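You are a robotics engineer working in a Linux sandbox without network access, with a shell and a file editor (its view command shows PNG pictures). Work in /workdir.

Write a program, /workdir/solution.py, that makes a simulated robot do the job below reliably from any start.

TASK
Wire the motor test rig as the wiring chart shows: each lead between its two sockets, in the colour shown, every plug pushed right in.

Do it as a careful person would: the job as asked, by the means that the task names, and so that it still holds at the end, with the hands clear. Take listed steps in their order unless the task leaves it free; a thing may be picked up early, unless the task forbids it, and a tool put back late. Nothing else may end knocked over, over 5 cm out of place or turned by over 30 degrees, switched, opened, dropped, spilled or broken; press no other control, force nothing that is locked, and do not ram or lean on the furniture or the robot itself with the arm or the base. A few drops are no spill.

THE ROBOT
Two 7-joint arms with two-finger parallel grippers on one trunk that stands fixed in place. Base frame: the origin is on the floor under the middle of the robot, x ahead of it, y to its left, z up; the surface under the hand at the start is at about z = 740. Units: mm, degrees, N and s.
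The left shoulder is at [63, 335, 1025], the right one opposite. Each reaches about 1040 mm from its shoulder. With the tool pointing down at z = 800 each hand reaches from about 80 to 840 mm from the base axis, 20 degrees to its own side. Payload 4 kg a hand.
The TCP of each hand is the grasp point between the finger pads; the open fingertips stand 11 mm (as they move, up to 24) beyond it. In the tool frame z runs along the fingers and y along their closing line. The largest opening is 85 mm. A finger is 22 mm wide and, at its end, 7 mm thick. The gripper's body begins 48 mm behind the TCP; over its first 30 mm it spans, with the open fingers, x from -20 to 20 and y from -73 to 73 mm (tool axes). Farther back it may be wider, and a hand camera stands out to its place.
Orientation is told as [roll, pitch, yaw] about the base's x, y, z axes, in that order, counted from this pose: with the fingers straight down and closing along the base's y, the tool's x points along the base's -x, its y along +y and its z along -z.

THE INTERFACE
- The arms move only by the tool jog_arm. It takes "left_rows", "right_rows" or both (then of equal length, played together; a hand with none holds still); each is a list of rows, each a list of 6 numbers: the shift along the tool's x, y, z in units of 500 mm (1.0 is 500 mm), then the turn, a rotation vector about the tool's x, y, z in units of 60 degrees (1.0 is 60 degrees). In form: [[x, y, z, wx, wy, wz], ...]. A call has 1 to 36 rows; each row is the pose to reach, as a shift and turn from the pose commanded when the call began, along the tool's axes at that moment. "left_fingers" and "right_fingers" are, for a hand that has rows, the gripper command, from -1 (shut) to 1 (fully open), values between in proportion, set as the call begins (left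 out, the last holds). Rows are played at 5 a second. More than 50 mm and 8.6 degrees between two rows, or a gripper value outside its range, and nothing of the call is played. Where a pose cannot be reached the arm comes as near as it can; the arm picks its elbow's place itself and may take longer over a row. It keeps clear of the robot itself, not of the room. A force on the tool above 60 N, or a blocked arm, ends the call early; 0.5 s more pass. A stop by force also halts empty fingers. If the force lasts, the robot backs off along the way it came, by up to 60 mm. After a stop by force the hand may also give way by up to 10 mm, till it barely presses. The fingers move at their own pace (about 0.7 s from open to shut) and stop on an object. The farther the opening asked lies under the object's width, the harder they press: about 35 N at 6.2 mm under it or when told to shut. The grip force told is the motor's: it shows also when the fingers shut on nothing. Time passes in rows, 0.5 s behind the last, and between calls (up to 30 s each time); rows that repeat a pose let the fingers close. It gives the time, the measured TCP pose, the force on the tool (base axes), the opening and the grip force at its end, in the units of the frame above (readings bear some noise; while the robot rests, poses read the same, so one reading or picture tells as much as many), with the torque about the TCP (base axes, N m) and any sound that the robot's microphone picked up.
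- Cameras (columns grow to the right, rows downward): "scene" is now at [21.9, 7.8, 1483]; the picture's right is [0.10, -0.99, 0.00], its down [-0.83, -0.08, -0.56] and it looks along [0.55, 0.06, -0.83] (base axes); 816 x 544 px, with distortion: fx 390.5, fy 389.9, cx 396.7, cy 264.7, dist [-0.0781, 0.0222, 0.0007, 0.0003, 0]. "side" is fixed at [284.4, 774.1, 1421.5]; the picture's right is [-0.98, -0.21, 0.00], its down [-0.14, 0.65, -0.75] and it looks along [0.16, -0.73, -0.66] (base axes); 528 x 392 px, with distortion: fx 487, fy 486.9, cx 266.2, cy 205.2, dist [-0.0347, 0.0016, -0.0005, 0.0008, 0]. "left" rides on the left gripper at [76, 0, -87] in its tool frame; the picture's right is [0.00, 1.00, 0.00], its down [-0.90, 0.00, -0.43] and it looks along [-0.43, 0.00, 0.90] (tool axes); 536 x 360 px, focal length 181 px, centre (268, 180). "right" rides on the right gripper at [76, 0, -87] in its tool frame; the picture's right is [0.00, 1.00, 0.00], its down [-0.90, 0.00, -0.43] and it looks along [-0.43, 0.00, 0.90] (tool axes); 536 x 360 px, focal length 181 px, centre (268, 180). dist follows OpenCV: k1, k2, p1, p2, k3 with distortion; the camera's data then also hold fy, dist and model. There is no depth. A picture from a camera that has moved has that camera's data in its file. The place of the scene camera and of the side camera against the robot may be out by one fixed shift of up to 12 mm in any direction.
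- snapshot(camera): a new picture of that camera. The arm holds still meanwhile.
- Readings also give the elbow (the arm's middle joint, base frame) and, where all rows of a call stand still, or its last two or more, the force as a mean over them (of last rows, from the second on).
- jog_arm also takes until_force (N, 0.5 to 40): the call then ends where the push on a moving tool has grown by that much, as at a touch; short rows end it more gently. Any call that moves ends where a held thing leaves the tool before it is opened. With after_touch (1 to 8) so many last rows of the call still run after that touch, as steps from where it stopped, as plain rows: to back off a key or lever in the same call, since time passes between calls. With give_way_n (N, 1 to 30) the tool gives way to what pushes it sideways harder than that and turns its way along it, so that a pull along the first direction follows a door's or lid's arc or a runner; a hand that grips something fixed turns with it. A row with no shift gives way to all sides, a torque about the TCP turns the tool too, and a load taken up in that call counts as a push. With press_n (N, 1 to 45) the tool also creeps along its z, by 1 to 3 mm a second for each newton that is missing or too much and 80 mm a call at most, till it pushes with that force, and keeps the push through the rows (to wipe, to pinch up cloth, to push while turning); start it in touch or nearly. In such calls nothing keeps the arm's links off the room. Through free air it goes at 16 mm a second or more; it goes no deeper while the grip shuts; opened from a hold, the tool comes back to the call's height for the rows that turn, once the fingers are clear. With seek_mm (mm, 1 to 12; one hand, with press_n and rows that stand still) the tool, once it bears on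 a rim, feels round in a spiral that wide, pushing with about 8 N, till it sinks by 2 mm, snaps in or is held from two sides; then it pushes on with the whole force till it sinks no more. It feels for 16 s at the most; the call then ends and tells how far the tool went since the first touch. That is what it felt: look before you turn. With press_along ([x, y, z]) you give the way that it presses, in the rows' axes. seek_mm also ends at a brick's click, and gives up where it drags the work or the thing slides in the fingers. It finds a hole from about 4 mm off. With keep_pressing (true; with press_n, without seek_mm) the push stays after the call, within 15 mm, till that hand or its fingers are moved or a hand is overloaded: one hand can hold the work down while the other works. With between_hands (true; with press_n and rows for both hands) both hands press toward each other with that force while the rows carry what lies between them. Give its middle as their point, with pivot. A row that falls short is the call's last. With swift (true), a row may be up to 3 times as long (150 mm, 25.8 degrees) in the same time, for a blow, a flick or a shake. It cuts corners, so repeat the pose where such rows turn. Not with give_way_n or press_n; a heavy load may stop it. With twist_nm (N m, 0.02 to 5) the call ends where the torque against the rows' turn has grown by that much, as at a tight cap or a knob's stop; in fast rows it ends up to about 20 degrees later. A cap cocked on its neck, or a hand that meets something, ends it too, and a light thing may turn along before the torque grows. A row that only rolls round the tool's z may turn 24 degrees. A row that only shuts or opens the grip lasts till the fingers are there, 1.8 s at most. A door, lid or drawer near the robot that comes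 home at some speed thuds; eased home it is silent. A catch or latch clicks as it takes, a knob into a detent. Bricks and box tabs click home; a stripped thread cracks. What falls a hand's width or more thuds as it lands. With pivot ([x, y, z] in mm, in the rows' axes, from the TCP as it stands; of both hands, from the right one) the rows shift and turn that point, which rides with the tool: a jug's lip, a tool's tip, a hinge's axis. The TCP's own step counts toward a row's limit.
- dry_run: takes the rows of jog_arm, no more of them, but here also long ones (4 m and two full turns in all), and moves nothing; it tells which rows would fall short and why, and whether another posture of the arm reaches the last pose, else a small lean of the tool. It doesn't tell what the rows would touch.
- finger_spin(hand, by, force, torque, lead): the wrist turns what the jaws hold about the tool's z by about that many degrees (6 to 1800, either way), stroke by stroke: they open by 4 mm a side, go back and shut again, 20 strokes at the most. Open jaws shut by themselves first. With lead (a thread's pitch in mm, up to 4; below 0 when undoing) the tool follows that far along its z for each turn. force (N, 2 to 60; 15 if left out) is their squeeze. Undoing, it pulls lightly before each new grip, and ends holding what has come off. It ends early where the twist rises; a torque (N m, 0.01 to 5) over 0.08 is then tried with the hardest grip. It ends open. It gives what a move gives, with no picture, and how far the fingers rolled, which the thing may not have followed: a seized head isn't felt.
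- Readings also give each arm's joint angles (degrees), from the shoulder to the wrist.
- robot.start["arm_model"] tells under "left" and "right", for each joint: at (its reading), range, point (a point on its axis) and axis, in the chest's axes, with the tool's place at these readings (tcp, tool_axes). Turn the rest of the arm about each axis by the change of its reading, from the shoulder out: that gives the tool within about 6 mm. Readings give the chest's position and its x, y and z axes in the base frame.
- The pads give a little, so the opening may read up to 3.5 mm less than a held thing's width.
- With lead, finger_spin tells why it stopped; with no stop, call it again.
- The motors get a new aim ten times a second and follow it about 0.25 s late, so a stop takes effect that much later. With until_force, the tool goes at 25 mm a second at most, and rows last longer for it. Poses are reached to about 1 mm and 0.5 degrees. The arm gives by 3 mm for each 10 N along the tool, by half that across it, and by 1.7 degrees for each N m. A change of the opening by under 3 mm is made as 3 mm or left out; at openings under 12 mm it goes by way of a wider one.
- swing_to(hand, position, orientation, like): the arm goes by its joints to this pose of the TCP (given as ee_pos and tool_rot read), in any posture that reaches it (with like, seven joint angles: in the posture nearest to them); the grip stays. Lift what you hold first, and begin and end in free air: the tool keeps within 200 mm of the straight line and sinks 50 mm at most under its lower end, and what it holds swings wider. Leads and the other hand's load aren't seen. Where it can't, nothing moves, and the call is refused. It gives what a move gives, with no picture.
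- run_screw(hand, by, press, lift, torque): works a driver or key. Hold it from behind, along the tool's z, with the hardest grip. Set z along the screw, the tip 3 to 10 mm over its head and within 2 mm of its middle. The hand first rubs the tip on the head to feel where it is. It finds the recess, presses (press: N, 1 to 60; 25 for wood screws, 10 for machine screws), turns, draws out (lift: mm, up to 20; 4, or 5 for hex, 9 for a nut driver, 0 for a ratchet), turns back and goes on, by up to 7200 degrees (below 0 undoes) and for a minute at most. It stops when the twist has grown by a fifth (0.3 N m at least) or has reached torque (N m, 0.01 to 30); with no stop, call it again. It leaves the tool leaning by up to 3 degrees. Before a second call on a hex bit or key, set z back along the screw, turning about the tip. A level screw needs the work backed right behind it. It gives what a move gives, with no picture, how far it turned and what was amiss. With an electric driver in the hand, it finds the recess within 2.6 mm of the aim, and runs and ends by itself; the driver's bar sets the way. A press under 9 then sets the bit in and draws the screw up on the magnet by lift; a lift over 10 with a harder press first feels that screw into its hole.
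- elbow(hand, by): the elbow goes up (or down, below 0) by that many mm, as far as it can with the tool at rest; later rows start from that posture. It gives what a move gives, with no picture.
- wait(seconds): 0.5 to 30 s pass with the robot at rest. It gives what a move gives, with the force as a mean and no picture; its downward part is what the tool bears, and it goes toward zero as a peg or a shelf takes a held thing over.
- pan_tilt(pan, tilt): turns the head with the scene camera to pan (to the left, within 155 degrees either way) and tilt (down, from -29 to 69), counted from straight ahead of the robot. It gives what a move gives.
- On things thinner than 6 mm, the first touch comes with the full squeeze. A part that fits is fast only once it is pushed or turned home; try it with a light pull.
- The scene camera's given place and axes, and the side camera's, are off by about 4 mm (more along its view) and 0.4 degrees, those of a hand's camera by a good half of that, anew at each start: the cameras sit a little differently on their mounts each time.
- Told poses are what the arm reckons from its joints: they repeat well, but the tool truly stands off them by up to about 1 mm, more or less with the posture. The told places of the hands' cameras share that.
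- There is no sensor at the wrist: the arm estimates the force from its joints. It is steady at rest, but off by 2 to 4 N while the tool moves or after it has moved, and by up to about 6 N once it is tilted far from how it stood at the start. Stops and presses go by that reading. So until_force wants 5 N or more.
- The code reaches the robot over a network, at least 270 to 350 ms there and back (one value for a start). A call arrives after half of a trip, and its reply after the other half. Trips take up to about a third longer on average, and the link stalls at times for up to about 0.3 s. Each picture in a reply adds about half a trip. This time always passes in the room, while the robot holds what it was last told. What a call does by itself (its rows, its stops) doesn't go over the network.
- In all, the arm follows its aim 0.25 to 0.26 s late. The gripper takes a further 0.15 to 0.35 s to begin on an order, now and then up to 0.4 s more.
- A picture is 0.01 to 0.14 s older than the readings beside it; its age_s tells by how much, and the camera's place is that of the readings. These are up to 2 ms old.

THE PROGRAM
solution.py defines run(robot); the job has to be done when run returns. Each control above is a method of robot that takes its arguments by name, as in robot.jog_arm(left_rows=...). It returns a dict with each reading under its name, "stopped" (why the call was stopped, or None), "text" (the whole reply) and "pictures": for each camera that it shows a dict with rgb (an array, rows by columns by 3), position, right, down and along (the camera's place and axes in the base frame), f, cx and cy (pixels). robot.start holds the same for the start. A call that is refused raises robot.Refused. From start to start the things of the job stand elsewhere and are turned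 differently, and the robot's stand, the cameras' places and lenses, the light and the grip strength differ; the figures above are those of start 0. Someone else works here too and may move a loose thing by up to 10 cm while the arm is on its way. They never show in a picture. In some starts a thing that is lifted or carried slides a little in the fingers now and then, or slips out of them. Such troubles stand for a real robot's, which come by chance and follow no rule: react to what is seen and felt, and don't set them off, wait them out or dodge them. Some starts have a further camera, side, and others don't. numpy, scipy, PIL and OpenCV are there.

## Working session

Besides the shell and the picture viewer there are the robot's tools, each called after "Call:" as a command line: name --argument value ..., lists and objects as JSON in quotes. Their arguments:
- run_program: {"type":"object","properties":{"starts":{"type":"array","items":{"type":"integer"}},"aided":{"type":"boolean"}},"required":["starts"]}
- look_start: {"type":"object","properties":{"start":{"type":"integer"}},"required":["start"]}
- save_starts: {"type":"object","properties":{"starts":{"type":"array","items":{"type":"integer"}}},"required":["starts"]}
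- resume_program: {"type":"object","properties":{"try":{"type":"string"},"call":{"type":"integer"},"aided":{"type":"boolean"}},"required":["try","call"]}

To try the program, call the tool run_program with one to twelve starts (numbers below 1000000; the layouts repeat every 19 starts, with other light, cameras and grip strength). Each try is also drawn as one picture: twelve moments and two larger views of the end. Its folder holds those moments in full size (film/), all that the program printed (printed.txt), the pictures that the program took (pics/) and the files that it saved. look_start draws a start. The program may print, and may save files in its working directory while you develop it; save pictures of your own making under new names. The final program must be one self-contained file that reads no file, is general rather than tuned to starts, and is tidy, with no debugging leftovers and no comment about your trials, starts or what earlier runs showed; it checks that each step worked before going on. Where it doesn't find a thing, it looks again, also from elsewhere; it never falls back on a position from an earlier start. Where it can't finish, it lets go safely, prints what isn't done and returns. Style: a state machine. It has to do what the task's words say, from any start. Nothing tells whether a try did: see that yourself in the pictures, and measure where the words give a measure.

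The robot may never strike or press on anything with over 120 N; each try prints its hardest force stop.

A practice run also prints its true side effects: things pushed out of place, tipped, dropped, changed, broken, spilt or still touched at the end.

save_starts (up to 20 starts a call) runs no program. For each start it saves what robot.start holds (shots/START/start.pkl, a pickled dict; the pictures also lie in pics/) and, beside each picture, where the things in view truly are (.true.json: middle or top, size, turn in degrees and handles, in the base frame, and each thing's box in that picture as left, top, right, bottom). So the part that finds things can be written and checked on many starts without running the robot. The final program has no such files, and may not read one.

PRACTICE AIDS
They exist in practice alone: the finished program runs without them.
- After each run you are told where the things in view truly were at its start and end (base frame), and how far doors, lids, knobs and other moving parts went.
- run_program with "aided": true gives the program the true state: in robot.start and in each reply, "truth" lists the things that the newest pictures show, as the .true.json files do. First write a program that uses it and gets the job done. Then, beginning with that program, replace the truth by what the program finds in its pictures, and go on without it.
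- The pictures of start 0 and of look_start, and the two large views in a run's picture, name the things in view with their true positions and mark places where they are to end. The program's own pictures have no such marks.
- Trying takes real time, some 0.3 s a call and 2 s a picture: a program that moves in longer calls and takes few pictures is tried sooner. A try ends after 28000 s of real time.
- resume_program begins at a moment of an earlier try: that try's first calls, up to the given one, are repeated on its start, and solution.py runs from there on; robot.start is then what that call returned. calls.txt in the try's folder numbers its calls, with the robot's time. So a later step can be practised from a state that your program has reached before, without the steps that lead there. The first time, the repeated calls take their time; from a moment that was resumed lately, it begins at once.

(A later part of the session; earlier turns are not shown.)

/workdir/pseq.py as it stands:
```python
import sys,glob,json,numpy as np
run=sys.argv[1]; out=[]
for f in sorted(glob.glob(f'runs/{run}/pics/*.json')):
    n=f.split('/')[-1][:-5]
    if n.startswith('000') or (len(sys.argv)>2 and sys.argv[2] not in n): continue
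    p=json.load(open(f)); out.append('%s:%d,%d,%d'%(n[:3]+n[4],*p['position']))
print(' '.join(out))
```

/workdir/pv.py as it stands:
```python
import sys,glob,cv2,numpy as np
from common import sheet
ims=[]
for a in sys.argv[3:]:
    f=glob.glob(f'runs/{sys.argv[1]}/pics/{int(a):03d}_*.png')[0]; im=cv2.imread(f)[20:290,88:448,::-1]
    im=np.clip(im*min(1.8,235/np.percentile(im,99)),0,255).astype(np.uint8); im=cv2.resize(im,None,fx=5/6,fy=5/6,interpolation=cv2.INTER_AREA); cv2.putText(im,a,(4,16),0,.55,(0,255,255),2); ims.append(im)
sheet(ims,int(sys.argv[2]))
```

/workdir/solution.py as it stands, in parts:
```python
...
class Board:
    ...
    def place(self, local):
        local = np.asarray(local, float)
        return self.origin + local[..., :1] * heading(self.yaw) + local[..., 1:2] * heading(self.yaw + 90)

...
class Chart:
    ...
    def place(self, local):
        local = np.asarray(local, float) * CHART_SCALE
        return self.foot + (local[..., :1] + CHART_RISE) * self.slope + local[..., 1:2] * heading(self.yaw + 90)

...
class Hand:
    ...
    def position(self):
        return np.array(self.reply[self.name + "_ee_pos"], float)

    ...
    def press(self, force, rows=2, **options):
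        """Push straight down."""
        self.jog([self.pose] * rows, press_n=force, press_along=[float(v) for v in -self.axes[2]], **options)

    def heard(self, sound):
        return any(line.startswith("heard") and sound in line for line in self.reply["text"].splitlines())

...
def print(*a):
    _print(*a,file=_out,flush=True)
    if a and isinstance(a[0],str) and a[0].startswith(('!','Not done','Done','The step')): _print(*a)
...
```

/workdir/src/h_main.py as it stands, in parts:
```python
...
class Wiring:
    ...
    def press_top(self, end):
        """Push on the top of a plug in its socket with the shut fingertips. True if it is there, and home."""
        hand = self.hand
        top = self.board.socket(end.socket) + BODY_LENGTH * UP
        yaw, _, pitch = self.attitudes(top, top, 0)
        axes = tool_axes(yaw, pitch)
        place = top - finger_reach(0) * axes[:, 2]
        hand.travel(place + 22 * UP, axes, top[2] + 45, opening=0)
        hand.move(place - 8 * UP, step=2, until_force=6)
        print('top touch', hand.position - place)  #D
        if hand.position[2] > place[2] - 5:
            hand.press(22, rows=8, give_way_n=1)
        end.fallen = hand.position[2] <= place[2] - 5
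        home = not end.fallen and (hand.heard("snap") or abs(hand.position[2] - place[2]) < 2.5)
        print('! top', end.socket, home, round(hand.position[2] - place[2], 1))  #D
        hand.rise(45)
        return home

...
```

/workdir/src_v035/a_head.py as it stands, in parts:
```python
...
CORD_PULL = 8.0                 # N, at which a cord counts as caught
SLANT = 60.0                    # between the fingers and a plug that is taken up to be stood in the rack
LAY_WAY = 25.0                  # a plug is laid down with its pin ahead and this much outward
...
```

```bash
cd /workdir && python - <<'E'
p='/workdir/src/h_main.py'; s=open(p).read()
def rep(a,b):
    global s
    assert s.count(a)==1,a
    s=s.replace(a,b)
rep('''        if hand.position[2] > place[2] - 5:
            hand.press(22, rows=8, give_way_n=1)
        end.fallen = hand.position[2] <= place[2] - 5
        home = not end.fallen and (hand.heard("snap") or abs(hand.position[2] - place[2]) < 2.5)
''','''        home, end.fallen = False, hand.position[2] < place[2] - 5
        for force in TOP_PUSHES:
            if not (home or end.fallen):
                hand.press(force, rows=8, give_way_n=1)
                end.fallen = hand.position[2] < place[2] - 5
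                home = not end.fallen and (hand.heard("snap") or abs(hand.position[2] - place[2]) < 2.5)
''')
open(p,'w').write(s)
p='/workdir/src/a_head.py'; s=open(p).read()
rep('''SLANT = 60.0 ''','''TOP_PUSHES = 16, 19, 22         # N, on a plug's top; the gentlest first, since the hand shoots on when it snaps
SLANT = 60.0 ''')
open(p,'w').write(s)
E
./mk.sh final && python -c "import solution" && grep -c '#D' solution.py; diff solution_v035.py solution.py; awk 'length>120' solution.py | wc -l; cp solution.py solution_v041.py; rm -rf src_v041; cp -r src src_v041; python -c "print([(s,s%19) for s in list(range(494,513))])"
```

```text
0
60a61
> TOP_PUSHES = 16, 19, 22         # N, on a plug's top; the gentlest first, since the hand shoots on when it snaps
568a570,581
> def see_pin(view, pose, hold, shift):
>     """How many pixels of the brass pin show past the body's foot, or None if it isn't plain to see."""
>     tones = np.sqrt(view.rgb / view.white)
>     lengths = np.arange(1.75, 18, 0.25)
>     rim = hold.rim(view, pose, 0, np.array([-45.0, -35, -12, -6, 0, 6, 12, 35, 45])) + shift
>     columns, rows = np.moveaxis(rim[:, None] - lengths[:, None] * [0, 1], -1, 0)
>     brass = ndimage.map_coordinates(tones[..., :2].mean(2) - tones[..., 2], [rows, columns], order=1, mode="nearest")
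>     ridge = brass[2:7].mean(0) - brass[[0, 1, 7, 8]].mean(0)
>     gain = np.cumsum(np.clip(ridge / max(0.035, ridge[:10].max() / 2) - 1, -1, 1))
>     return lengths[np.argmax(gain)] if gain.max() > 1 and not hold.slanted else None
> 
> 
573c586,588
<         return np.r_[foot, hold.rim(view, pose, BODY_LENGTH, np.array([0.0, 180.0]))[:, 1].mean()]
---
>         top = hold.rim(view, pose, BODY_LENGTH, np.array([0.0, 180.0]))[:, 1].mean()
>         tip = view.project(pose[0] + pose[1] @ (hold.tip + hold.across))
>         return np.r_[foot, top, hold.rim(view, pose, 0, np.zeros(1))[0, 1] - tip[1]]
583,584c598,600
<     seen = marks(hold) + shifts
<     blur = np.array([0.6, 0.6, 100.0 if abs(shifts[2]) > 10 else 0.6 if hold.slanted else 4.0])
---
>     pin = see_pin(view, pose, hold, shifts[:2])
>     seen = np.r_[marks(hold)[:3] + shifts, pin or 0.0]
>     blur = np.array([0.6, 0.6, 100.0 if abs(shifts[2]) > 10 else 0.6 if hold.slanted else 4.0, 0.9 if pin else np.inf])
839a856
>         self.fallen = False         # whether its socket was felt to be empty since it was set in
1128c1145
<                 end.standing = end.done = end.laid = False
---
>                 end.standing = end.done = end.laid = end.fallen = False
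1261,1264c1278,1283
<         touched = hand.position[2] > place[2] - 5
<         if touched:
<             hand.press(22, rows=8, give_way_n=1)
<         home = touched and (hand.heard("snap") or abs(hand.position[2] - place[2]) < 2.5)
---
>         home, end.fallen = False, hand.position[2] < place[2] - 5
>         for force in TOP_PUSHES:
>             if not (home or end.fallen):
>                 hand.press(force, rows=8, give_way_n=1)
>                 end.fallen = hand.position[2] < place[2] - 5
>                 home = not end.fallen and (hand.heard("snap") or abs(hand.position[2] - place[2]) < 2.5)
1308c1327
<             if self.stands_in_socket(end, views):
---
>             if not end.fallen and self.stands_in_socket(end, views):
0
[(494, 0), (495, 1), (496, 2), (497, 3), (498, 4), (499, 5), (500, 6), (501, 7), (502, 8), (503, 9), (504, 10), (505, 11), (506, 12), (507, 13), (508, 14), (509, 15), (510, 16), (511, 17), (512, 18)]
```

Call:
run_program --starts '[505,506,507,508,509,510,511,512,494,495,496,528]'

```text
start 505: the program ran to its end; ended at 633 s after 285 calls; force stops 0; side effects: none; picture: runs/041_start505/film.png
truly, at the start (base frame, mm): yellow lead middle [496.0, 283.0, 748.0]; yellow plug middle [476.0, 180.0, 766.0], turned 90.0 degrees; yellow plug middle [516.0, 180.0, 766.0], turned 90.0 degrees; blue lead middle [576.0, 282.0, 748.0]; blue plug middle [556.0, 180.0, 766.0], turned 90.0 degrees; blue plug middle [596.0, 180.0, 766.0], turned 90.0 degrees; black lead middle [656.0, 283.0, 748.0]; black plug middle [636.0, 180.0, 766.0], turned 90.0 degrees; black plug middle [676.0, 180.0, 766.0], turned 90.0 degrees; red lead middle [736.0, 283.0, 748.0]; red plug middle [716.0, 180.0, 766.0], turned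 90.0 degrees; red plug middle [756.0, 180.0, 766.0], turned 90.0 degrees; yellow lead middle [496.0, -273.0, 748.0]; yellow plug middle [476.0, -170.0, 766.0], turned -90.0 degrees; yellow plug middle [516.0, -170.0, 766.0], turned -90.0 degrees; blue lead middle [576.0, -273.0, 748.0]
truly, at the end (base frame, mm): yellow lead middle [478.0, 171.0, 762.0]; yellow plug middle [527.0, 109.0, 783.0], turned 155.0 degrees; yellow plug middle [579.0, 104.0, 782.0], turned 158.0 degrees; blue lead middle [517.0, 163.0, 781.0]; blue plug middle [523.0, 66.0, 783.0], turned 110.0 degrees; blue plug middle [574.0, 60.0, 783.0], turned 113.0 degrees; black lead middle [588.0, 162.0, 769.0]; black plug middle [622.0, 56.0, 783.0], turned 115.0 degrees; black plug middle [670.0, 95.0, 782.0], turned 115.0 degrees; red lead middle [657.0, 125.0, 781.0]; red plug middle [666.0, 51.0, 783.0], turned 111.0 degrees; red plug middle [661.0, 2.0, 783.0], turned 107.0 degrees; yellow lead middle [493.0, -157.0, 767.0]; yellow plug middle [507.0, -90.0, 783.0], turned -143.0 degrees; yellow plug middle [563.0, -51.0, 783.0], turned -135.0 degrees; blue lead middle [477.0, -157.0, 766.0]
Done: every lead is wired.

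start 506: the program ran to its end; ended at 635 s after 285 calls; force stops 0; side effects: none; picture: runs/041_start506/film.png
truly, at the start (base frame, mm): yellow lead middle [446.0, 283.0, 748.0]; yellow plug middle [426.0, 180.0, 766.0], turned 90.0 degrees; yellow plug middle [466.0, 180.0, 766.0], turned 90.0 degrees; blue lead middle [526.0, 283.0, 748.0]; blue plug middle [506.0, 180.0, 766.0], turned 90.0 degrees; blue plug middle [546.0, 180.0, 766.0], turned 90.0 degrees; black lead middle [606.0, 283.0, 748.0]; black plug middle [586.0, 180.0, 766.0], turned 90.0 degrees; black plug middle [626.0, 180.0, 766.0], turned 90.0 degrees; red lead middle [686.0, 283.0, 748.0]; red plug middle [666.0, 180.0, 766.0], turned 90.0 degrees; red plug middle [706.0, 180.0, 766.0], turned 90.0 degrees; yellow lead middle [446.0, -272.0, 748.0]; yellow plug middle [426.0, -170.0, 766.0], turned -90.0 degrees; yellow plug middle [466.0, -170.0, 766.0], turned -90.0 degrees; blue lead middle [526.0, -273.0, 748.0]
truly, at the end (base frame, mm): yellow lead middle [431.0, 165.0, 762.0]; yellow plug middle [485.0, 107.0, 783.0], turned 159.0 degrees; yellow plug middle [537.0, 107.0, 783.0], turned 161.0 degrees; blue lead middle [473.0, 161.0, 781.0]; blue plug middle [485.0, 63.0, 783.0], turned 115.0 degrees; blue plug middle [536.0, 63.0, 783.0], turned 113.0 degrees; black lead middle [541.0, 166.0, 769.0]; black plug middle [584.0, 63.0, 783.0], turned 120.0 degrees; black plug middle [629.0, 107.0, 782.0], turned 121.0 degrees; red lead middle [614.0, 135.0, 782.0]; red plug middle [628.0, 63.0, 783.0], turned 115.0 degrees; red plug middle [628.0, 13.0, 783.0], turned 113.0 degrees; yellow lead middle [451.0, -146.0, 768.0]; yellow plug middle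 [484.0, -93.0, 783.0], turned -158.0 degrees; yellow plug middle [536.0, -49.0, 783.0], turned -132.0 degrees; blue lead middle [450.0, -156.0, 768.0]
Done: every lead is wired.

start 507: the program ran to its end; ended at 699 s after 303 calls; force stops 0; side effects: none; picture: runs/041_start507/film.png
truly, at the start (base frame, mm): yellow lead middle [446.0, 183.0, 748.0]; yellow plug middle [426.0, 80.0, 766.0], turned 90.0 degrees; yellow plug middle [466.0, 80.0, 766.0], turned 90.0 degrees; blue lead middle [526.0, 183.0, 748.0]; blue plug middle [506.0, 80.0, 766.0], turned 90.0 degrees; blue plug middle [546.0, 80.0, 766.0], turned 90.0 degrees; black lead middle [606.0, 183.0, 748.0]; black plug middle [586.0, 80.0, 766.0], turned 90.0 degrees; black plug middle [626.0, 80.0, 766.0], turned 90.0 degrees; red lead middle [686.0, 183.0, 748.0]; red plug middle [666.0, 80.0, 766.0], turned 90.0 degrees; red plug middle [706.0, 80.0, 766.0], turned 90.0 degrees; yellow lead middle [446.0, -372.0, 748.0]; yellow plug middle [426.0, -270.0, 766.0], turned -90.0 degrees; yellow plug middle [466.0, -270.0, 766.0], turned -90.0 degrees; blue lead middle [526.0, -373.0, 748.0]
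truly, at the end (base frame, mm): yellow lead middle [446.0, 60.0, 767.0]; yellow plug middle [496.0, -1.0, 783.0], turned 162.0 degrees; yellow plug middle [548.0, -2.0, 783.0], turned 165.0 degrees; blue lead middle [458.0, 36.0, 771.0]; blue plug middle [495.0, -45.0, 783.0], turned 117.0 degrees; blue plug middle [547.0, -46.0, 783.0], turned 137.0 degrees; black lead middle [547.0, 52.0, 770.0]; black plug middle [595.0, -46.0, 783.0], turned 125.0 degrees; black plug middle [640.0, -3.0, 783.0], turned 132.0 degrees; red lead middle [622.0, 26.0, 781.0]; red plug middle [639.0, -47.0, 783.0], turned 115.0 degrees; red plug middle [639.0, -97.0, 783.0], turned 111.0 degrees; yellow lead middle [456.0, -249.0, 766.0]; yellow plug middle [493.0, -201.0, 783.0], turned -164.0 degrees; yellow plug middle [546.0, -158.0, 783.0], turned -134.0 degrees; blue lead middle [458.0, -263.0, 767.0]
Done: every lead is wired.

start 508: the program ran to its end; ended at 639 s after 284 calls; force stops 0; side effects: none; picture: runs/041_start508/film.png
truly, at the start (base frame, mm): yellow lead middle [446.0, 283.0, 748.0]; yellow plug middle [426.0, 180.0, 766.0], turned 90.0 degrees; yellow plug middle [466.0, 180.0, 766.0], turned 90.0 degrees; blue lead middle [526.0, 282.0, 748.0]; blue plug middle [506.0, 180.0, 766.0], turned 90.0 degrees; blue plug middle [546.0, 180.0, 766.0], turned 90.0 degrees; black lead middle [606.0, 283.0, 748.0]; black plug middle [586.0, 180.0, 766.0], turned 90.0 degrees; black plug middle [626.0, 180.0, 766.0], turned 90.0 degrees; red lead middle [686.0, 283.0, 748.0]; red plug middle [666.0, 180.0, 766.0], turned 90.0 degrees; red plug middle [706.0, 180.0, 766.0], turned 90.0 degrees; yellow lead middle [446.0, -273.0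, 748.0]; yellow plug middle [426.0, -170.0, 766.0], turned -90.0 degrees; yellow plug middle [466.0, -170.0, 766.0], turned -90.0 degrees; blue lead middle [526.0, -273.0, 748.0]
truly, at the end (base frame, mm): yellow lead middle [429.0, 173.0, 760.0]; yellow plug middle [462.0, 95.0, 783.0], turned 143.0 degrees; yellow plug middle [514.0, 94.0, 783.0], turned 149.0 degrees; blue lead middle [448.0, 148.0, 779.0]; blue plug middle [461.0, 51.0, 783.0], turned 114.0 degrees; blue plug middle [513.0, 50.0, 783.0], turned 113.0 degrees; black lead middle [526.0, 156.0, 769.0]; black plug middle [561.0, 49.0, 783.0], turned 114.0 degrees; black plug middle [606.0, 91.0, 782.0], turned 112.0 degrees; red lead middle [595.0, 120.0, 782.0]; red plug middle [605.0, 47.0, 783.0], turned 113.0 degrees; red plug middle [604.0, -3.0, 783.0], turned 116.0 degrees; yellow lead middle [442.0, -170.0, 766.0]; yellow plug middle [457.0, -105.0, 783.0], turned -145.0 degrees; yellow plug middle [510.0, -62.0, 783.0], turned -131.0 degrees; blue lead middle [426.0, -170.0, 765.0]
Done: every lead is wired.

start 509: the program ran to its end; ended at 849 s after 366 calls; force stops 0; side effects: none; picture: runs/041_start509/film.png
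truly, at the start (base frame, mm): yellow lead middle [446.0, 233.0, 748.0]; yellow plug middle [426.0, 130.0, 766.0], turned 90.0 degrees; yellow plug middle [466.0, 130.0, 766.0], turned 90.0 degrees; blue lead middle [526.0, 233.0, 748.0]; blue plug middle [506.0, 130.0, 766.0], turned 90.0 degrees; blue plug middle [546.0, 130.0, 766.0], turned 90.0 degrees; black lead middle [606.0, 233.0, 748.0]; black plug middle [586.0, 130.0, 766.0], turned 90.0 degrees; black plug middle [626.0, 130.0, 766.0], turned 90.0 degrees; red lead middle [642.0, 193.0, 755.0]; red plug middle [660.0, 106.0, 746.0], turned -120.0 degrees; red plug middle [706.0, 130.0, 766.0], turned 90.0 degrees; yellow lead middle [446.0, -322.0, 748.0]; yellow plug middle [426.0, -220.0, 766.0], turned -90.0 degrees; yellow plug middle [466.0, -220.0, 766.0], turned -90.0 degrees; blue lead middle [526.0, -323.0, 748.0]
truly, at the end (base frame, mm): yellow lead middle [440.0, 123.0, 762.0]; yellow plug middle [469.0, 41.0, 783.0], turned 144.0 degrees; yellow plug middle [521.0, 41.0, 782.0], turned 146.0 degrees; blue lead middle [450.0, 90.0, 768.0]; blue plug middle [469.0, -3.0, 783.0], turned 115.0 degrees; blue plug middle [521.0, -3.0, 783.0], turned 117.0 degrees; black lead middle [540.0, 110.0, 768.0]; black plug middle [569.0, -2.0, 783.0], turned 115.0 degrees; black plug middle [613.0, 42.0, 783.0], turned 115.0 degrees; red lead middle [656.0, 40.0, 779.0]; red plug middle [613.0, -2.0, 783.0], turned 119.0 degrees; red plug middle [614.0, -52.0, 783.0], turned 117.0 degrees; yellow lead middle [441.0, -214.0, 766.0]; yellow plug middle [470.0, -159.0, 783.0], turned -157.0 degrees; yellow plug middle [522.0, -115.0, 783.0], turned -131.0 degrees; blue lead middle [440.0, -223.0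, 765.0]
Done: every lead is wired.

start 510: the program ran to its end; ended at 629 s after 284 calls; force stops 0; side effects: none; picture: runs/041_start510/film.png
truly, at the start (base frame, mm): yellow lead middle [396.0, 333.0, 748.0]; yellow plug middle [376.0, 230.0, 766.0], turned 90.0 degrees; yellow plug middle [416.0, 230.0, 766.0], turned 90.0 degrees; blue lead middle [476.0, 332.0, 748.0]; blue plug middle [456.0, 230.0, 766.0], turned 90.0 degrees; blue plug middle [496.0, 230.0, 766.0], turned 90.0 degrees; black lead middle [556.0, 333.0, 748.0]; black plug middle [536.0, 230.0, 766.0], turned 90.0 degrees; black plug middle [576.0, 230.0, 766.0], turned 90.0 degrees; red lead middle [636.0, 333.0, 748.0]; red plug middle [616.0, 230.0, 766.0], turned 90.0 degrees; red plug middle [656.0, 230.0, 766.0], turned 90.0 degrees; yellow lead middle [396.0, -223.0, 748.0]; yellow plug middle [376.0, -120.0, 766.0], turned -90.0 degrees; yellow plug middle [416.0, -120.0, 766.0], turned -90.0 degrees; blue lead middle [476.0, -223.0, 748.0]
truly, at the end (base frame, mm): yellow lead middle [421.0, 233.0, 769.0]; yellow plug middle [467.0, 169.0, 783.0], turned 161.0 degrees; yellow plug middle [518.0, 163.0, 783.0], turned 162.0 degrees; blue lead middle [433.0, 209.0, 771.0]; blue plug middle [462.0, 125.0, 783.0], turned 123.0 degrees; blue plug middle [513.0, 119.0, 783.0], turned 121.0 degrees; black lead middle [520.0, 214.0, 769.0]; black plug middle [561.0, 114.0, 783.0], turned 127.0 degrees; black plug middle [610.0, 153.0, 783.0], turned 143.0 degrees; red lead middle [583.0, 182.0, 783.0]; red plug middle [605.0, 109.0, 783.0], turned 116.0 degrees; red plug middle [599.0, 60.0, 783.0], turned 108.0 degrees; yellow lead middle [408.0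, -82.0, 770.0]; yellow plug middle [445.0, -30.0, 783.0], turned -157.0 degrees; yellow plug middle [501.0, 8.0, 783.0], turned -139.0 degrees; blue lead middle [403.0, -87.0, 769.0]
Done: every lead is wired.

start 511: the program ran to its end; ended at 657 s after 284 calls; force stops 0; side effects: none; picture: runs/041_start511/film.png
truly, at the start (base frame, mm): yellow lead middle [446.0, 283.0, 748.0]; yellow plug middle [426.0, 180.0, 766.0], turned 90.0 degrees; yellow plug middle [466.0, 180.0, 766.0], turned 90.0 degrees; blue lead middle [526.0, 282.0, 748.0]; blue plug middle [506.0, 180.0, 766.0], turned 90.0 degrees; blue plug middle [546.0, 180.0, 766.0], turned 90.0 degrees; black lead middle [606.0, 283.0, 748.0]; black plug middle [586.0, 180.0, 766.0], turned 90.0 degrees; black plug middle [626.0, 180.0, 766.0], turned 90.0 degrees; red lead middle [686.0, 283.0, 748.0]; red plug middle [666.0, 180.0, 766.0], turned 90.0 degrees; red plug middle [706.0, 180.0, 766.0], turned 90.0 degrees; yellow lead middle [446.0, -273.0, 748.0]; yellow plug middle [426.0, -170.0, 766.0], turned -90.0 degrees; yellow plug middle [466.0, -170.0, 766.0], turned -90.0 degrees; blue lead middle [526.0, -273.0, 748.0]
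truly, at the end (base frame, mm): yellow lead middle [418.0, 185.0, 762.0]; yellow plug middle [464.0, 117.0, 783.0], turned 152.0 degrees; yellow plug middle [516.0, 116.0, 783.0], turned 154.0 degrees; blue lead middle [453.0, 171.0, 783.0]; blue plug middle [463.0, 73.0, 783.0], turned 115.0 degrees; blue plug middle [515.0, 72.0, 783.0], turned 113.0 degrees; black lead middle [528.0, 179.0, 767.0]; black plug middle [563.0, 71.0, 783.0], turned 116.0 degrees; black plug middle [608.0, 115.0, 783.0], turned 115.0 degrees; red lead middle [597.0, 143.0, 782.0]; red plug middle [607.0, 71.0, 783.0], turned 116.0 degrees; red plug middle [606.0, 21.0, 783.0], turned 112.0 degrees; yellow lead middle [448.0, -150.0, 769.0]; yellow plug middle [461.0, -83.0, 783.0], turned -141.0 degrees; yellow plug middle [513.0, -40.0, 783.0], turned -133.0 degrees; blue lead middle [434.0, -151.0, 767.0]
Done: every lead is wired.

start 512: the program ran to its end; ended at 622 s after 284 calls; force stops 0; side effects: none; picture: runs/041_start512/film.png
truly, at the start (base frame, mm): yellow lead middle [346.0, 183.0, 748.0]; yellow plug middle [326.0, 80.0, 766.0], turned 90.0 degrees; yellow plug middle [366.0, 80.0, 766.0], turned 90.0 degrees; blue lead middle [426.0, 183.0, 748.0]; blue plug middle [406.0, 80.0, 766.0], turned 90.0 degrees; blue plug middle [446.0, 80.0, 766.0], turned 90.0 degrees; black lead middle [506.0, 183.0, 748.0]; black plug middle [486.0, 80.0, 766.0], turned 90.0 degrees; black plug middle [526.0, 80.0, 766.0], turned 90.0 degrees; red lead middle [586.0, 183.0, 748.0]; red plug middle [566.0, 80.0, 766.0], turned 90.0 degrees; red plug middle [606.0, 80.0, 766.0], turned 90.0 degrees; yellow lead middle [346.0, -372.0, 748.0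]; yellow plug middle [326.0, -270.0, 766.0], turned -90.0 degrees; yellow plug middle [366.0, -270.0, 766.0], turned -90.0 degrees; blue lead middle [426.0, -373.0, 748.0]
truly, at the end (base frame, mm): yellow lead middle [335.0, 64.0, 762.0]; yellow plug middle [385.0, 3.0, 783.0], turned 158.0 degrees; yellow plug middle [437.0, 1.0, 783.0], turned 159.0 degrees; blue lead middle [372.0, 56.0, 781.0]; blue plug middle [383.0, -41.0, 783.0], turned 113.0 degrees; blue plug middle [435.0, -43.0, 783.0], turned 115.0 degrees; black lead middle [442.0, 59.0, 769.0]; black plug middle [483.0, -45.0, 783.0], turned 118.0 degrees; black plug middle [529.0, -2.0, 783.0], turned 122.0 degrees; red lead middle [514.0, 27.0, 782.0]; red plug middle [527.0, -46.0, 783.0], turned 113.0 degrees; red plug middle [525.0, -96.0, 783.0], turned 112.0 degrees; yellow lead middle [347.0, -253.0, 769.0]; yellow plug middle [377.0, -197.0, 783.0], turned -153.0 degrees; yellow plug middle [431.0, -155.0, 783.0], turned -134.0 degrees; blue lead middle [343.0, -260.0, 768.0]
Done: every lead is wired.

start 494: the program ran to its end; ended at 643 s after 284 calls; force stops 0; side effects: none; picture: runs/041_start494/film.png
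truly, at the start (base frame, mm): yellow lead middle [396.0, 383.0, 748.0]; yellow plug middle [376.0, 280.0, 766.0], turned 90.0 degrees; yellow plug middle [416.0, 280.0, 766.0], turned 90.0 degrees; blue lead middle [476.0, 383.0, 748.0]; blue plug middle [456.0, 280.0, 766.0], turned 90.0 degrees; blue plug middle [496.0, 280.0, 766.0], turned 90.0 degrees; black lead middle [556.0, 383.0, 748.0]; black plug middle [536.0, 280.0, 766.0], turned 90.0 degrees; black plug middle [576.0, 280.0, 766.0], turned 90.0 degrees; red lead middle [636.0, 383.0, 748.0]; red plug middle [616.0, 280.0, 766.0], turned 90.0 degrees; red plug middle [656.0, 280.0, 766.0], turned 90.0 degrees; yellow lead middle [396.0, -172.0, 748.0]; yellow plug middle [376.0, -70.0, 766.0], turned -90.0 degrees; yellow plug middle [416.0, -70.0, 766.0], turned -90.0 degrees; blue lead middle [476.0, -173.0, 748.0]
truly, at the end (base frame, mm): yellow lead middle [426.0, 279.0, 769.0]; yellow plug middle [476.0, 216.0, 783.0], turned 164.0 degrees; yellow plug middle [527.0, 213.0, 783.0], turned 159.0 degrees; blue lead middle [437.0, 253.0, 770.0]; blue plug middle [473.0, 173.0, 783.0], turned 130.0 degrees; blue plug middle [525.0, 169.0, 783.0], turned 127.0 degrees; black lead middle [523.0, 256.0, 776.0]; black plug middle [573.0, 166.0, 783.0], turned 130.0 degrees; black plug middle [619.0, 207.0, 783.0], turned 179.0 degrees; red lead middle [580.0, 231.0, 786.0]; red plug middle [617.0, 164.0, 783.0], turned 121.0 degrees; red plug middle [613.0, 114.0, 783.0], turned 115.0 degrees; yellow lead middle [419.0, -30.0, 770.0]; yellow plug middle [463.0, 17.0, 783.0], turned -164.0 degrees; yellow plug middle [518.0, 58.0, 783.0], turned -137.0 degrees; blue lead middle [417.0, -37.0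, 769.0]
Done: every lead is wired.

start 495: the program ran to its end; ended at 888 s after 405 calls; force stops 0; side effects: none; picture: runs/041_start495/film.png
truly, at the start (base frame, mm): yellow lead middle [546.0, 183.0, 748.0]; yellow plug middle [526.0, 80.0, 766.0], turned 90.0 degrees; yellow plug middle [566.0, 80.0, 766.0], turned 90.0 degrees; blue lead middle [626.0, 183.0, 748.0]; blue plug middle [606.0, 80.0, 766.0], turned 90.0 degrees; blue plug middle [646.0, 80.0, 766.0], turned 90.0 degrees; black lead middle [706.0, 183.0, 748.0]; black plug middle [686.0, 80.0, 766.0], turned 90.0 degrees; black plug middle [726.0, 80.0, 766.0], turned 90.0 degrees; red lead middle [786.0, 183.0, 748.0]; red plug middle [766.0, 80.0, 766.0], turned 90.0 degrees; red plug middle [806.0, 80.0, 766.0], turned 90.0 degrees; yellow lead middle [546.0, -372.0, 748.0]; yellow plug middle [526.0, -270.0, 766.0], turned -90.0 degrees; yellow plug middle [566.0, -270.0, 766.0], turned -90.0 degrees; blue lead middle [626.0, -373.0, 748.0]
truly, at the end (base frame, mm): yellow lead middle [479.0, 36.0, 761.0]; yellow plug middle [528.0, -27.0, 783.0], turned 159.0 degrees; yellow plug middle [580.0, -27.0, 783.0], turned 161.0 degrees; blue lead middle [510.0, 25.0, 781.0]; blue plug middle [528.0, -71.0, 783.0], turned 119.0 degrees; blue plug middle [580.0, -71.0, 783.0], turned 117.0 degrees; black lead middle [594.0, 39.0, 769.0]; black plug middle [628.0, -71.0, 783.0], turned 120.0 degrees; black plug middle [672.0, -27.0, 783.0], turned 121.0 degrees; red lead middle [643.0, -1.0, 781.0]; red plug middle [672.0, -71.0, 783.0], turned 115.0 degrees; red plug middle [672.0, -121.0, 783.0], turned 126.0 degrees; yellow lead middle [499.0, -283.0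, 767.0]; yellow plug middle [528.0, -227.0, 783.0], turned -156.0 degrees; yellow plug middle [580.0, -183.0, 783.0], turned -130.0 degrees; blue lead middle [495.0, -289.0, 764.0]
Done: every lead is wired.

start 496: the program ran to its end; ended at 656 s after 285 calls; force stops 0; side effects: none; picture: runs/041_start496/film.png
truly, at the start (base frame, mm): yellow lead middle [496.0, 183.0, 748.0]; yellow plug middle [476.0, 80.0, 766.0], turned 90.0 degrees; yellow plug middle [516.0, 80.0, 766.0], turned 90.0 degrees; blue lead middle [576.0, 183.0, 748.0]; blue plug middle [556.0, 80.0, 766.0], turned 90.0 degrees; blue plug middle [596.0, 80.0, 766.0], turned 90.0 degrees; black lead middle [656.0, 183.0, 748.0]; black plug middle [636.0, 80.0, 766.0], turned 90.0 degrees; black plug middle [676.0, 80.0, 766.0], turned 90.0 degrees; red lead middle [736.0, 183.0, 748.0]; red plug middle [716.0, 80.0, 766.0], turned 90.0 degrees; red plug middle [756.0, 80.0, 766.0], turned 90.0 degrees; yellow lead middle [496.0, -372.0, 748.0]; yellow plug middle [476.0, -270.0, 766.0], turned -90.0 degrees; yellow plug middle [516.0, -270.0, 766.0], turned -90.0 degrees; blue lead middle [576.0, -373.0, 748.0]
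truly, at the end (base frame, mm): yellow lead middle [473.0, 64.0, 763.0]; yellow plug middle [520.0, -2.0, 783.0], turned 148.0 degrees; yellow plug middle [572.0, -3.0, 782.0], turned 160.0 degrees; blue lead middle [508.0, 52.0, 782.0]; blue plug middle [519.0, -46.0, 783.0], turned 115.0 degrees; blue plug middle [571.0, -47.0, 783.0], turned 111.0 degrees; black lead middle [582.0, 57.0, 769.0]; black plug middle [619.0, -48.0, 783.0], turned 114.0 degrees; black plug middle [664.0, -6.0, 783.0], turned 116.0 degrees; red lead middle [649.0, 22.0, 783.0]; red plug middle [663.0, -50.0, 783.0], turned 114.0 degrees; red plug middle [662.0, -100.0, 783.0], turned 119.0 degrees; yellow lead middle [487.0, -260.0, 768.0]; yellow plug middle [515.0, -202.0, 783.0], turned -150.0 degrees; yellow plug middle [569.0, -159.0, 783.0], turned -133.0 degrees; blue lead middle [478.0, -262.0, 768.0]
Done: every lead is wired.

start 528: the program ran to its end; ended at 815 s after 359 calls; force stops 0; side effects: none; picture: runs/041_start528/film.png
truly, at the start (base frame, mm): yellow lead middle [446.0, 233.0, 748.0]; yellow plug middle [426.0, 130.0, 766.0], turned 90.0 degrees; yellow plug middle [466.0, 130.0, 766.0], turned 90.0 degrees; blue lead middle [526.0, 233.0, 748.0]; blue plug middle [506.0, 130.0, 766.0], turned 90.0 degrees; blue plug middle [546.0, 130.0, 766.0], turned 90.0 degrees; black lead middle [606.0, 233.0, 748.0]; black plug middle [586.0, 130.0, 766.0], turned 90.0 degrees; black plug middle [626.0, 130.0, 766.0], turned 90.0 degrees; red lead middle [642.0, 193.0, 755.0]; red plug middle [660.0, 106.0, 746.0], turned -120.0 degrees; red plug middle [706.0, 130.0, 766.0], turned 90.0 degrees; yellow lead middle [446.0, -322.0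, 748.0]; yellow plug middle [426.0, -220.0, 766.0], turned -90.0 degrees; yellow plug middle [466.0, -220.0, 766.0], turned -90.0 degrees; blue lead middle [526.0, -323.0, 748.0]
truly, at the end (base frame, mm): yellow lead middle [444.0, 124.0, 765.0]; yellow plug middle [469.0, 41.0, 783.0], turned 143.0 degrees; yellow plug middle [521.0, 41.0, 782.0], turned 150.0 degrees; blue lead middle [453.0, 92.0, 771.0]; blue plug middle [469.0, -3.0, 783.0], turned 116.0 degrees; blue plug middle [521.0, -3.0, 783.0], turned 113.0 degrees; black lead middle [545.0, 113.0, 767.0]; black plug middle [569.0, -2.0, 783.0], turned 116.0 degrees; black plug middle [613.0, 42.0, 783.0], turned 112.0 degrees; red lead middle [654.0, 35.0, 775.0]; red plug middle [613.0, -2.0, 783.0], turned 113.0 degrees; red plug middle [614.0, -52.0, 783.0], turned 122.0 degrees; yellow lead middle [442.0, -215.0, 766.0]; yellow plug middle [470.0, -159.0, 783.0], turned -155.0 degrees; yellow plug middle [522.0, -115.0, 783.0], turned -132.0 degrees; blue lead middle [439.0, -223.0, 766.0]
Done: every lead is wired.
```

```bash
cd /workdir && python verify.py 041 | cut -c1-170; python pseq.py 041_start507 left; python pseq.py 041_start495 left;  python pseq.py 041_start495 right
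```

```text
041_start494 rise mm [-1.6, 0.3, 1.0, -1.5, -1.1, -0.4, -0.7, -0.3, -0.3, -0.2, -0.6, -0.6, -0.8, -0.6, -0.9, -0.9] min score 0.53
041_start495 rise mm [-0.3, 0.3, -2.9, -1.2, -0.6, 0.0, -0.5, -0.3, 9.1, 3.0, 0.1, 3.0, 3.0, 3.0, 3.2, 5.3] min score -0.06
041_start496 rise mm [-0.7, 1.1, -0.6, -2.1, -2.1, -0.0, -1.2, -0.7, -0.5, -0.6, -0.6, -0.5, -0.5, -0.2, -0.5, -0.7] min score 0.58
041_start505 rise mm [-2.1, -0.1, -0.4, -1.2, -1.0, -0.6, -1.3, -0.8, -0.2, -0.8, -0.6, -0.6, -1.1, 0.2, -0.6, -1.4] min score 0.63
041_start506 rise mm [-1.6, 0.5, 1.2, -1.2, -1.6, -0.7, -1.2, -1.0, -0.1, -0.4, -0.6, -0.5, -0.3, -0.3, -0.2, -0.5] min score 0.64
041_start507 rise mm [-1.3, 0.7, -0.5, -0.9, -1.2, -0.0, 0.6, -0.5, -0.3, -0.3, -0.9, -0.8, -0.9, -0.2, -0.7, -1.0] min score 0.54
041_start508 rise mm [-1.2, 1.0, -1.3, -1.0, -0.9, -0.3, -1.2, -0.4, -0.7, -0.4, -0.3, -0.2, -0.2, 0.2, -0.0, -0.2] min score 0.62
041_start509 rise mm [-1.7, 1.8, -0.3, -1.0, 0.1, -0.2, -1.1, -0.8, -0.4, -0.6, -0.9, -0.2, -1.0, 0.0, -0.4, -0.9] min score 0.57
041_start510 rise mm [-0.7, 1.0, 1.8, -1.7, -1.3, -0.5, -1.1, -0.0, 0.1, -0.3, -0.4, -0.3, -0.2, 0.5, -0.2, -0.2] min score 0.56
041_start511 rise mm [-2.1, 0.7, 2.1, -0.7, -1.4, 0.0, -1.1, -0.2, -0.5, -0.6, -0.9, -0.4, -0.7, 0.3, -0.1, -0.6] min score 0.55
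041_start512 rise mm [-1.0, 0.2, -0.2, -0.8, -0.6, -0.3, -1.0, -0.2, 0.2, -0.2, -0.3, -0.4, -0.8, 0.2, -0.3, -0.5] min score 0.65
041_start528 rise mm [-2.3, 0.4, 0.4, -1.3, -0.8, -0.3, -1.4, -0.6, -0.3, -0.6, -0.4, -0.5, -0.6, -0.4, -0.4, -1.0] min score 0.57
010l:514,-31,991 012l:532,-101,971 015l:541,-114,934 017l:571,0,990 018l:571,0,990 021l:398,28,925 028l:472,-71,955 030l:472,-72,923 041l:438,28,926 048l:513,-65,958 050l:513,-67,923 061l:479,28,926 068l:461,-109,956 070l:460,-109,923 086l:519,29,927 093l:513,-110,957 095l:513,-109,922 099l:513,-110,960 102l:514,-107,929 111l:559,28,926 118l:558,-110,956 120l:560,-110,923 129l:599,27,926 135l:605,-66,957 137l:602,-67,922 146l:637,29,926 152l:604,-110,956 155l:602,-109,923 164l:638,55,913 170l:556,-101,948 172l:557,-102,915 181l:489,-55,931 183l:570,-55,931 185l:650,-57,932 187l:638,-117,930
010l:603,-14,990 012l:588,-77,971 015l:567,-73,935 017l:656,5,991 018l:656,5,991 021l:495,26,927 028l:569,-68,957 030l:568,-68,923 041l:535,27,927 048l:597,-59,957 050l:597,-58,924 061l:575,27,927 068l:546,-104,957 070l:547,-104,923 082l:616,27,927 088l:598,-103,958 090l:599,-103,924 101l:614,52,913 108l:604,-103,929 110l:604,-103,894 119l:648,58,910 125l:639,-22,939 127l:637,-21,906 136l:681,56,899 142l:631,-94,913 144l:630,-92,878 153l:712,53,881 159l:620,-89,917 161l:617,-88,884 170l:577,-48,932 172l:656,-49,932 174l:700,-32,931 176l:675,-81,931
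182r:611,-176,992 184r:617,-94,969 186r:631,-64,934 188r:656,-192,989 189r:656,-192,989 191r:640,-150,930 193r:730,-150,930 196r:566,-247,929 198r:676,-247,930 200r:763,-248,930 202r:693,-246,930 204r:748,-200,929 206r:764,-246,930 208r:756,-370,931 223r:496,-219,926 228r:594,-118,955 231r:593,-118,921 239r:536,-220,925 245r:597,-88,956 247r:596,-86,921 255r:576,-220,926 261r:548,-84,956 263r:547,-85,921 271r:616,-219,926 277r:599,-129,955 279r:599,-129,922 287r:656,-219,925 293r:645,-130,956 295r:646,-131,922 303r:696,-219,925 309r:711,-121,955 311r:710,-121,922 319r:650,-429,930 321r:705,-385,930 323r:743,-427,931 325r:565,-358,928 327r:676,-357,929 330r:757,-353,930 332r:653,-342,929 334r:707,-297,930 336r:753,-342,930 338r:754,-369,929 348r:641,-149,931 351r:731,-150,929 353r:654,-343,930 355r:707,-297,930 357r:753,-343,930 359r:755,-369,930 373r:574,-330,935 375r:617,-329,929 377r:663,-348,929 379r:749,-335,923 384r:640,-150,930 386r:731,-150,929 388r:562,-348,931 391r:616,-302,930 393r:662,-348,930 395r:755,-370,931 404r:720,-327,928 412r:718,-271,930 414r:717,-227,921 419r:589,-114,951 421r:588,-114,918 430r:741,-226,908 435r:575,-139,928 437r:573,-138,893 445r:522,-174,930 447r:601,-172,930 449r:681,-173,930 451r:672,-113,930
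```

View /workdir/v/a.png

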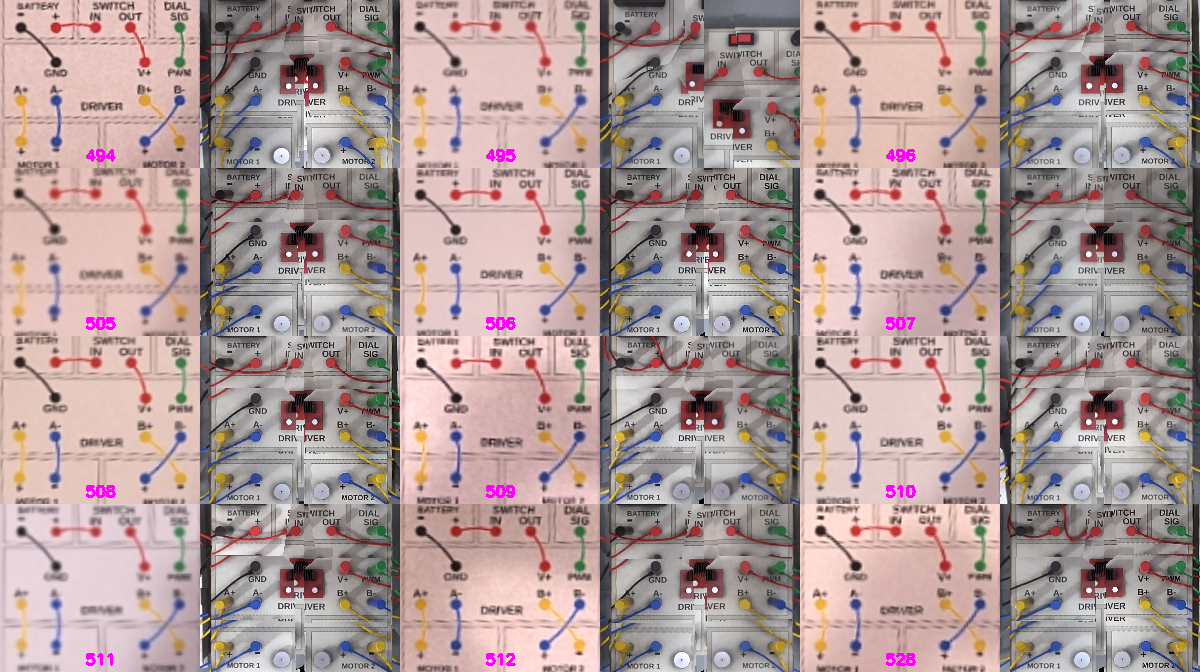

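```bash
cd /workdir && python pv.py 041_start495 4 176 182 188 189 191 204 208 223 311 348 379 384 404 435 447 451; cp v/a.png v/b.png
```

```text
(no output)
```

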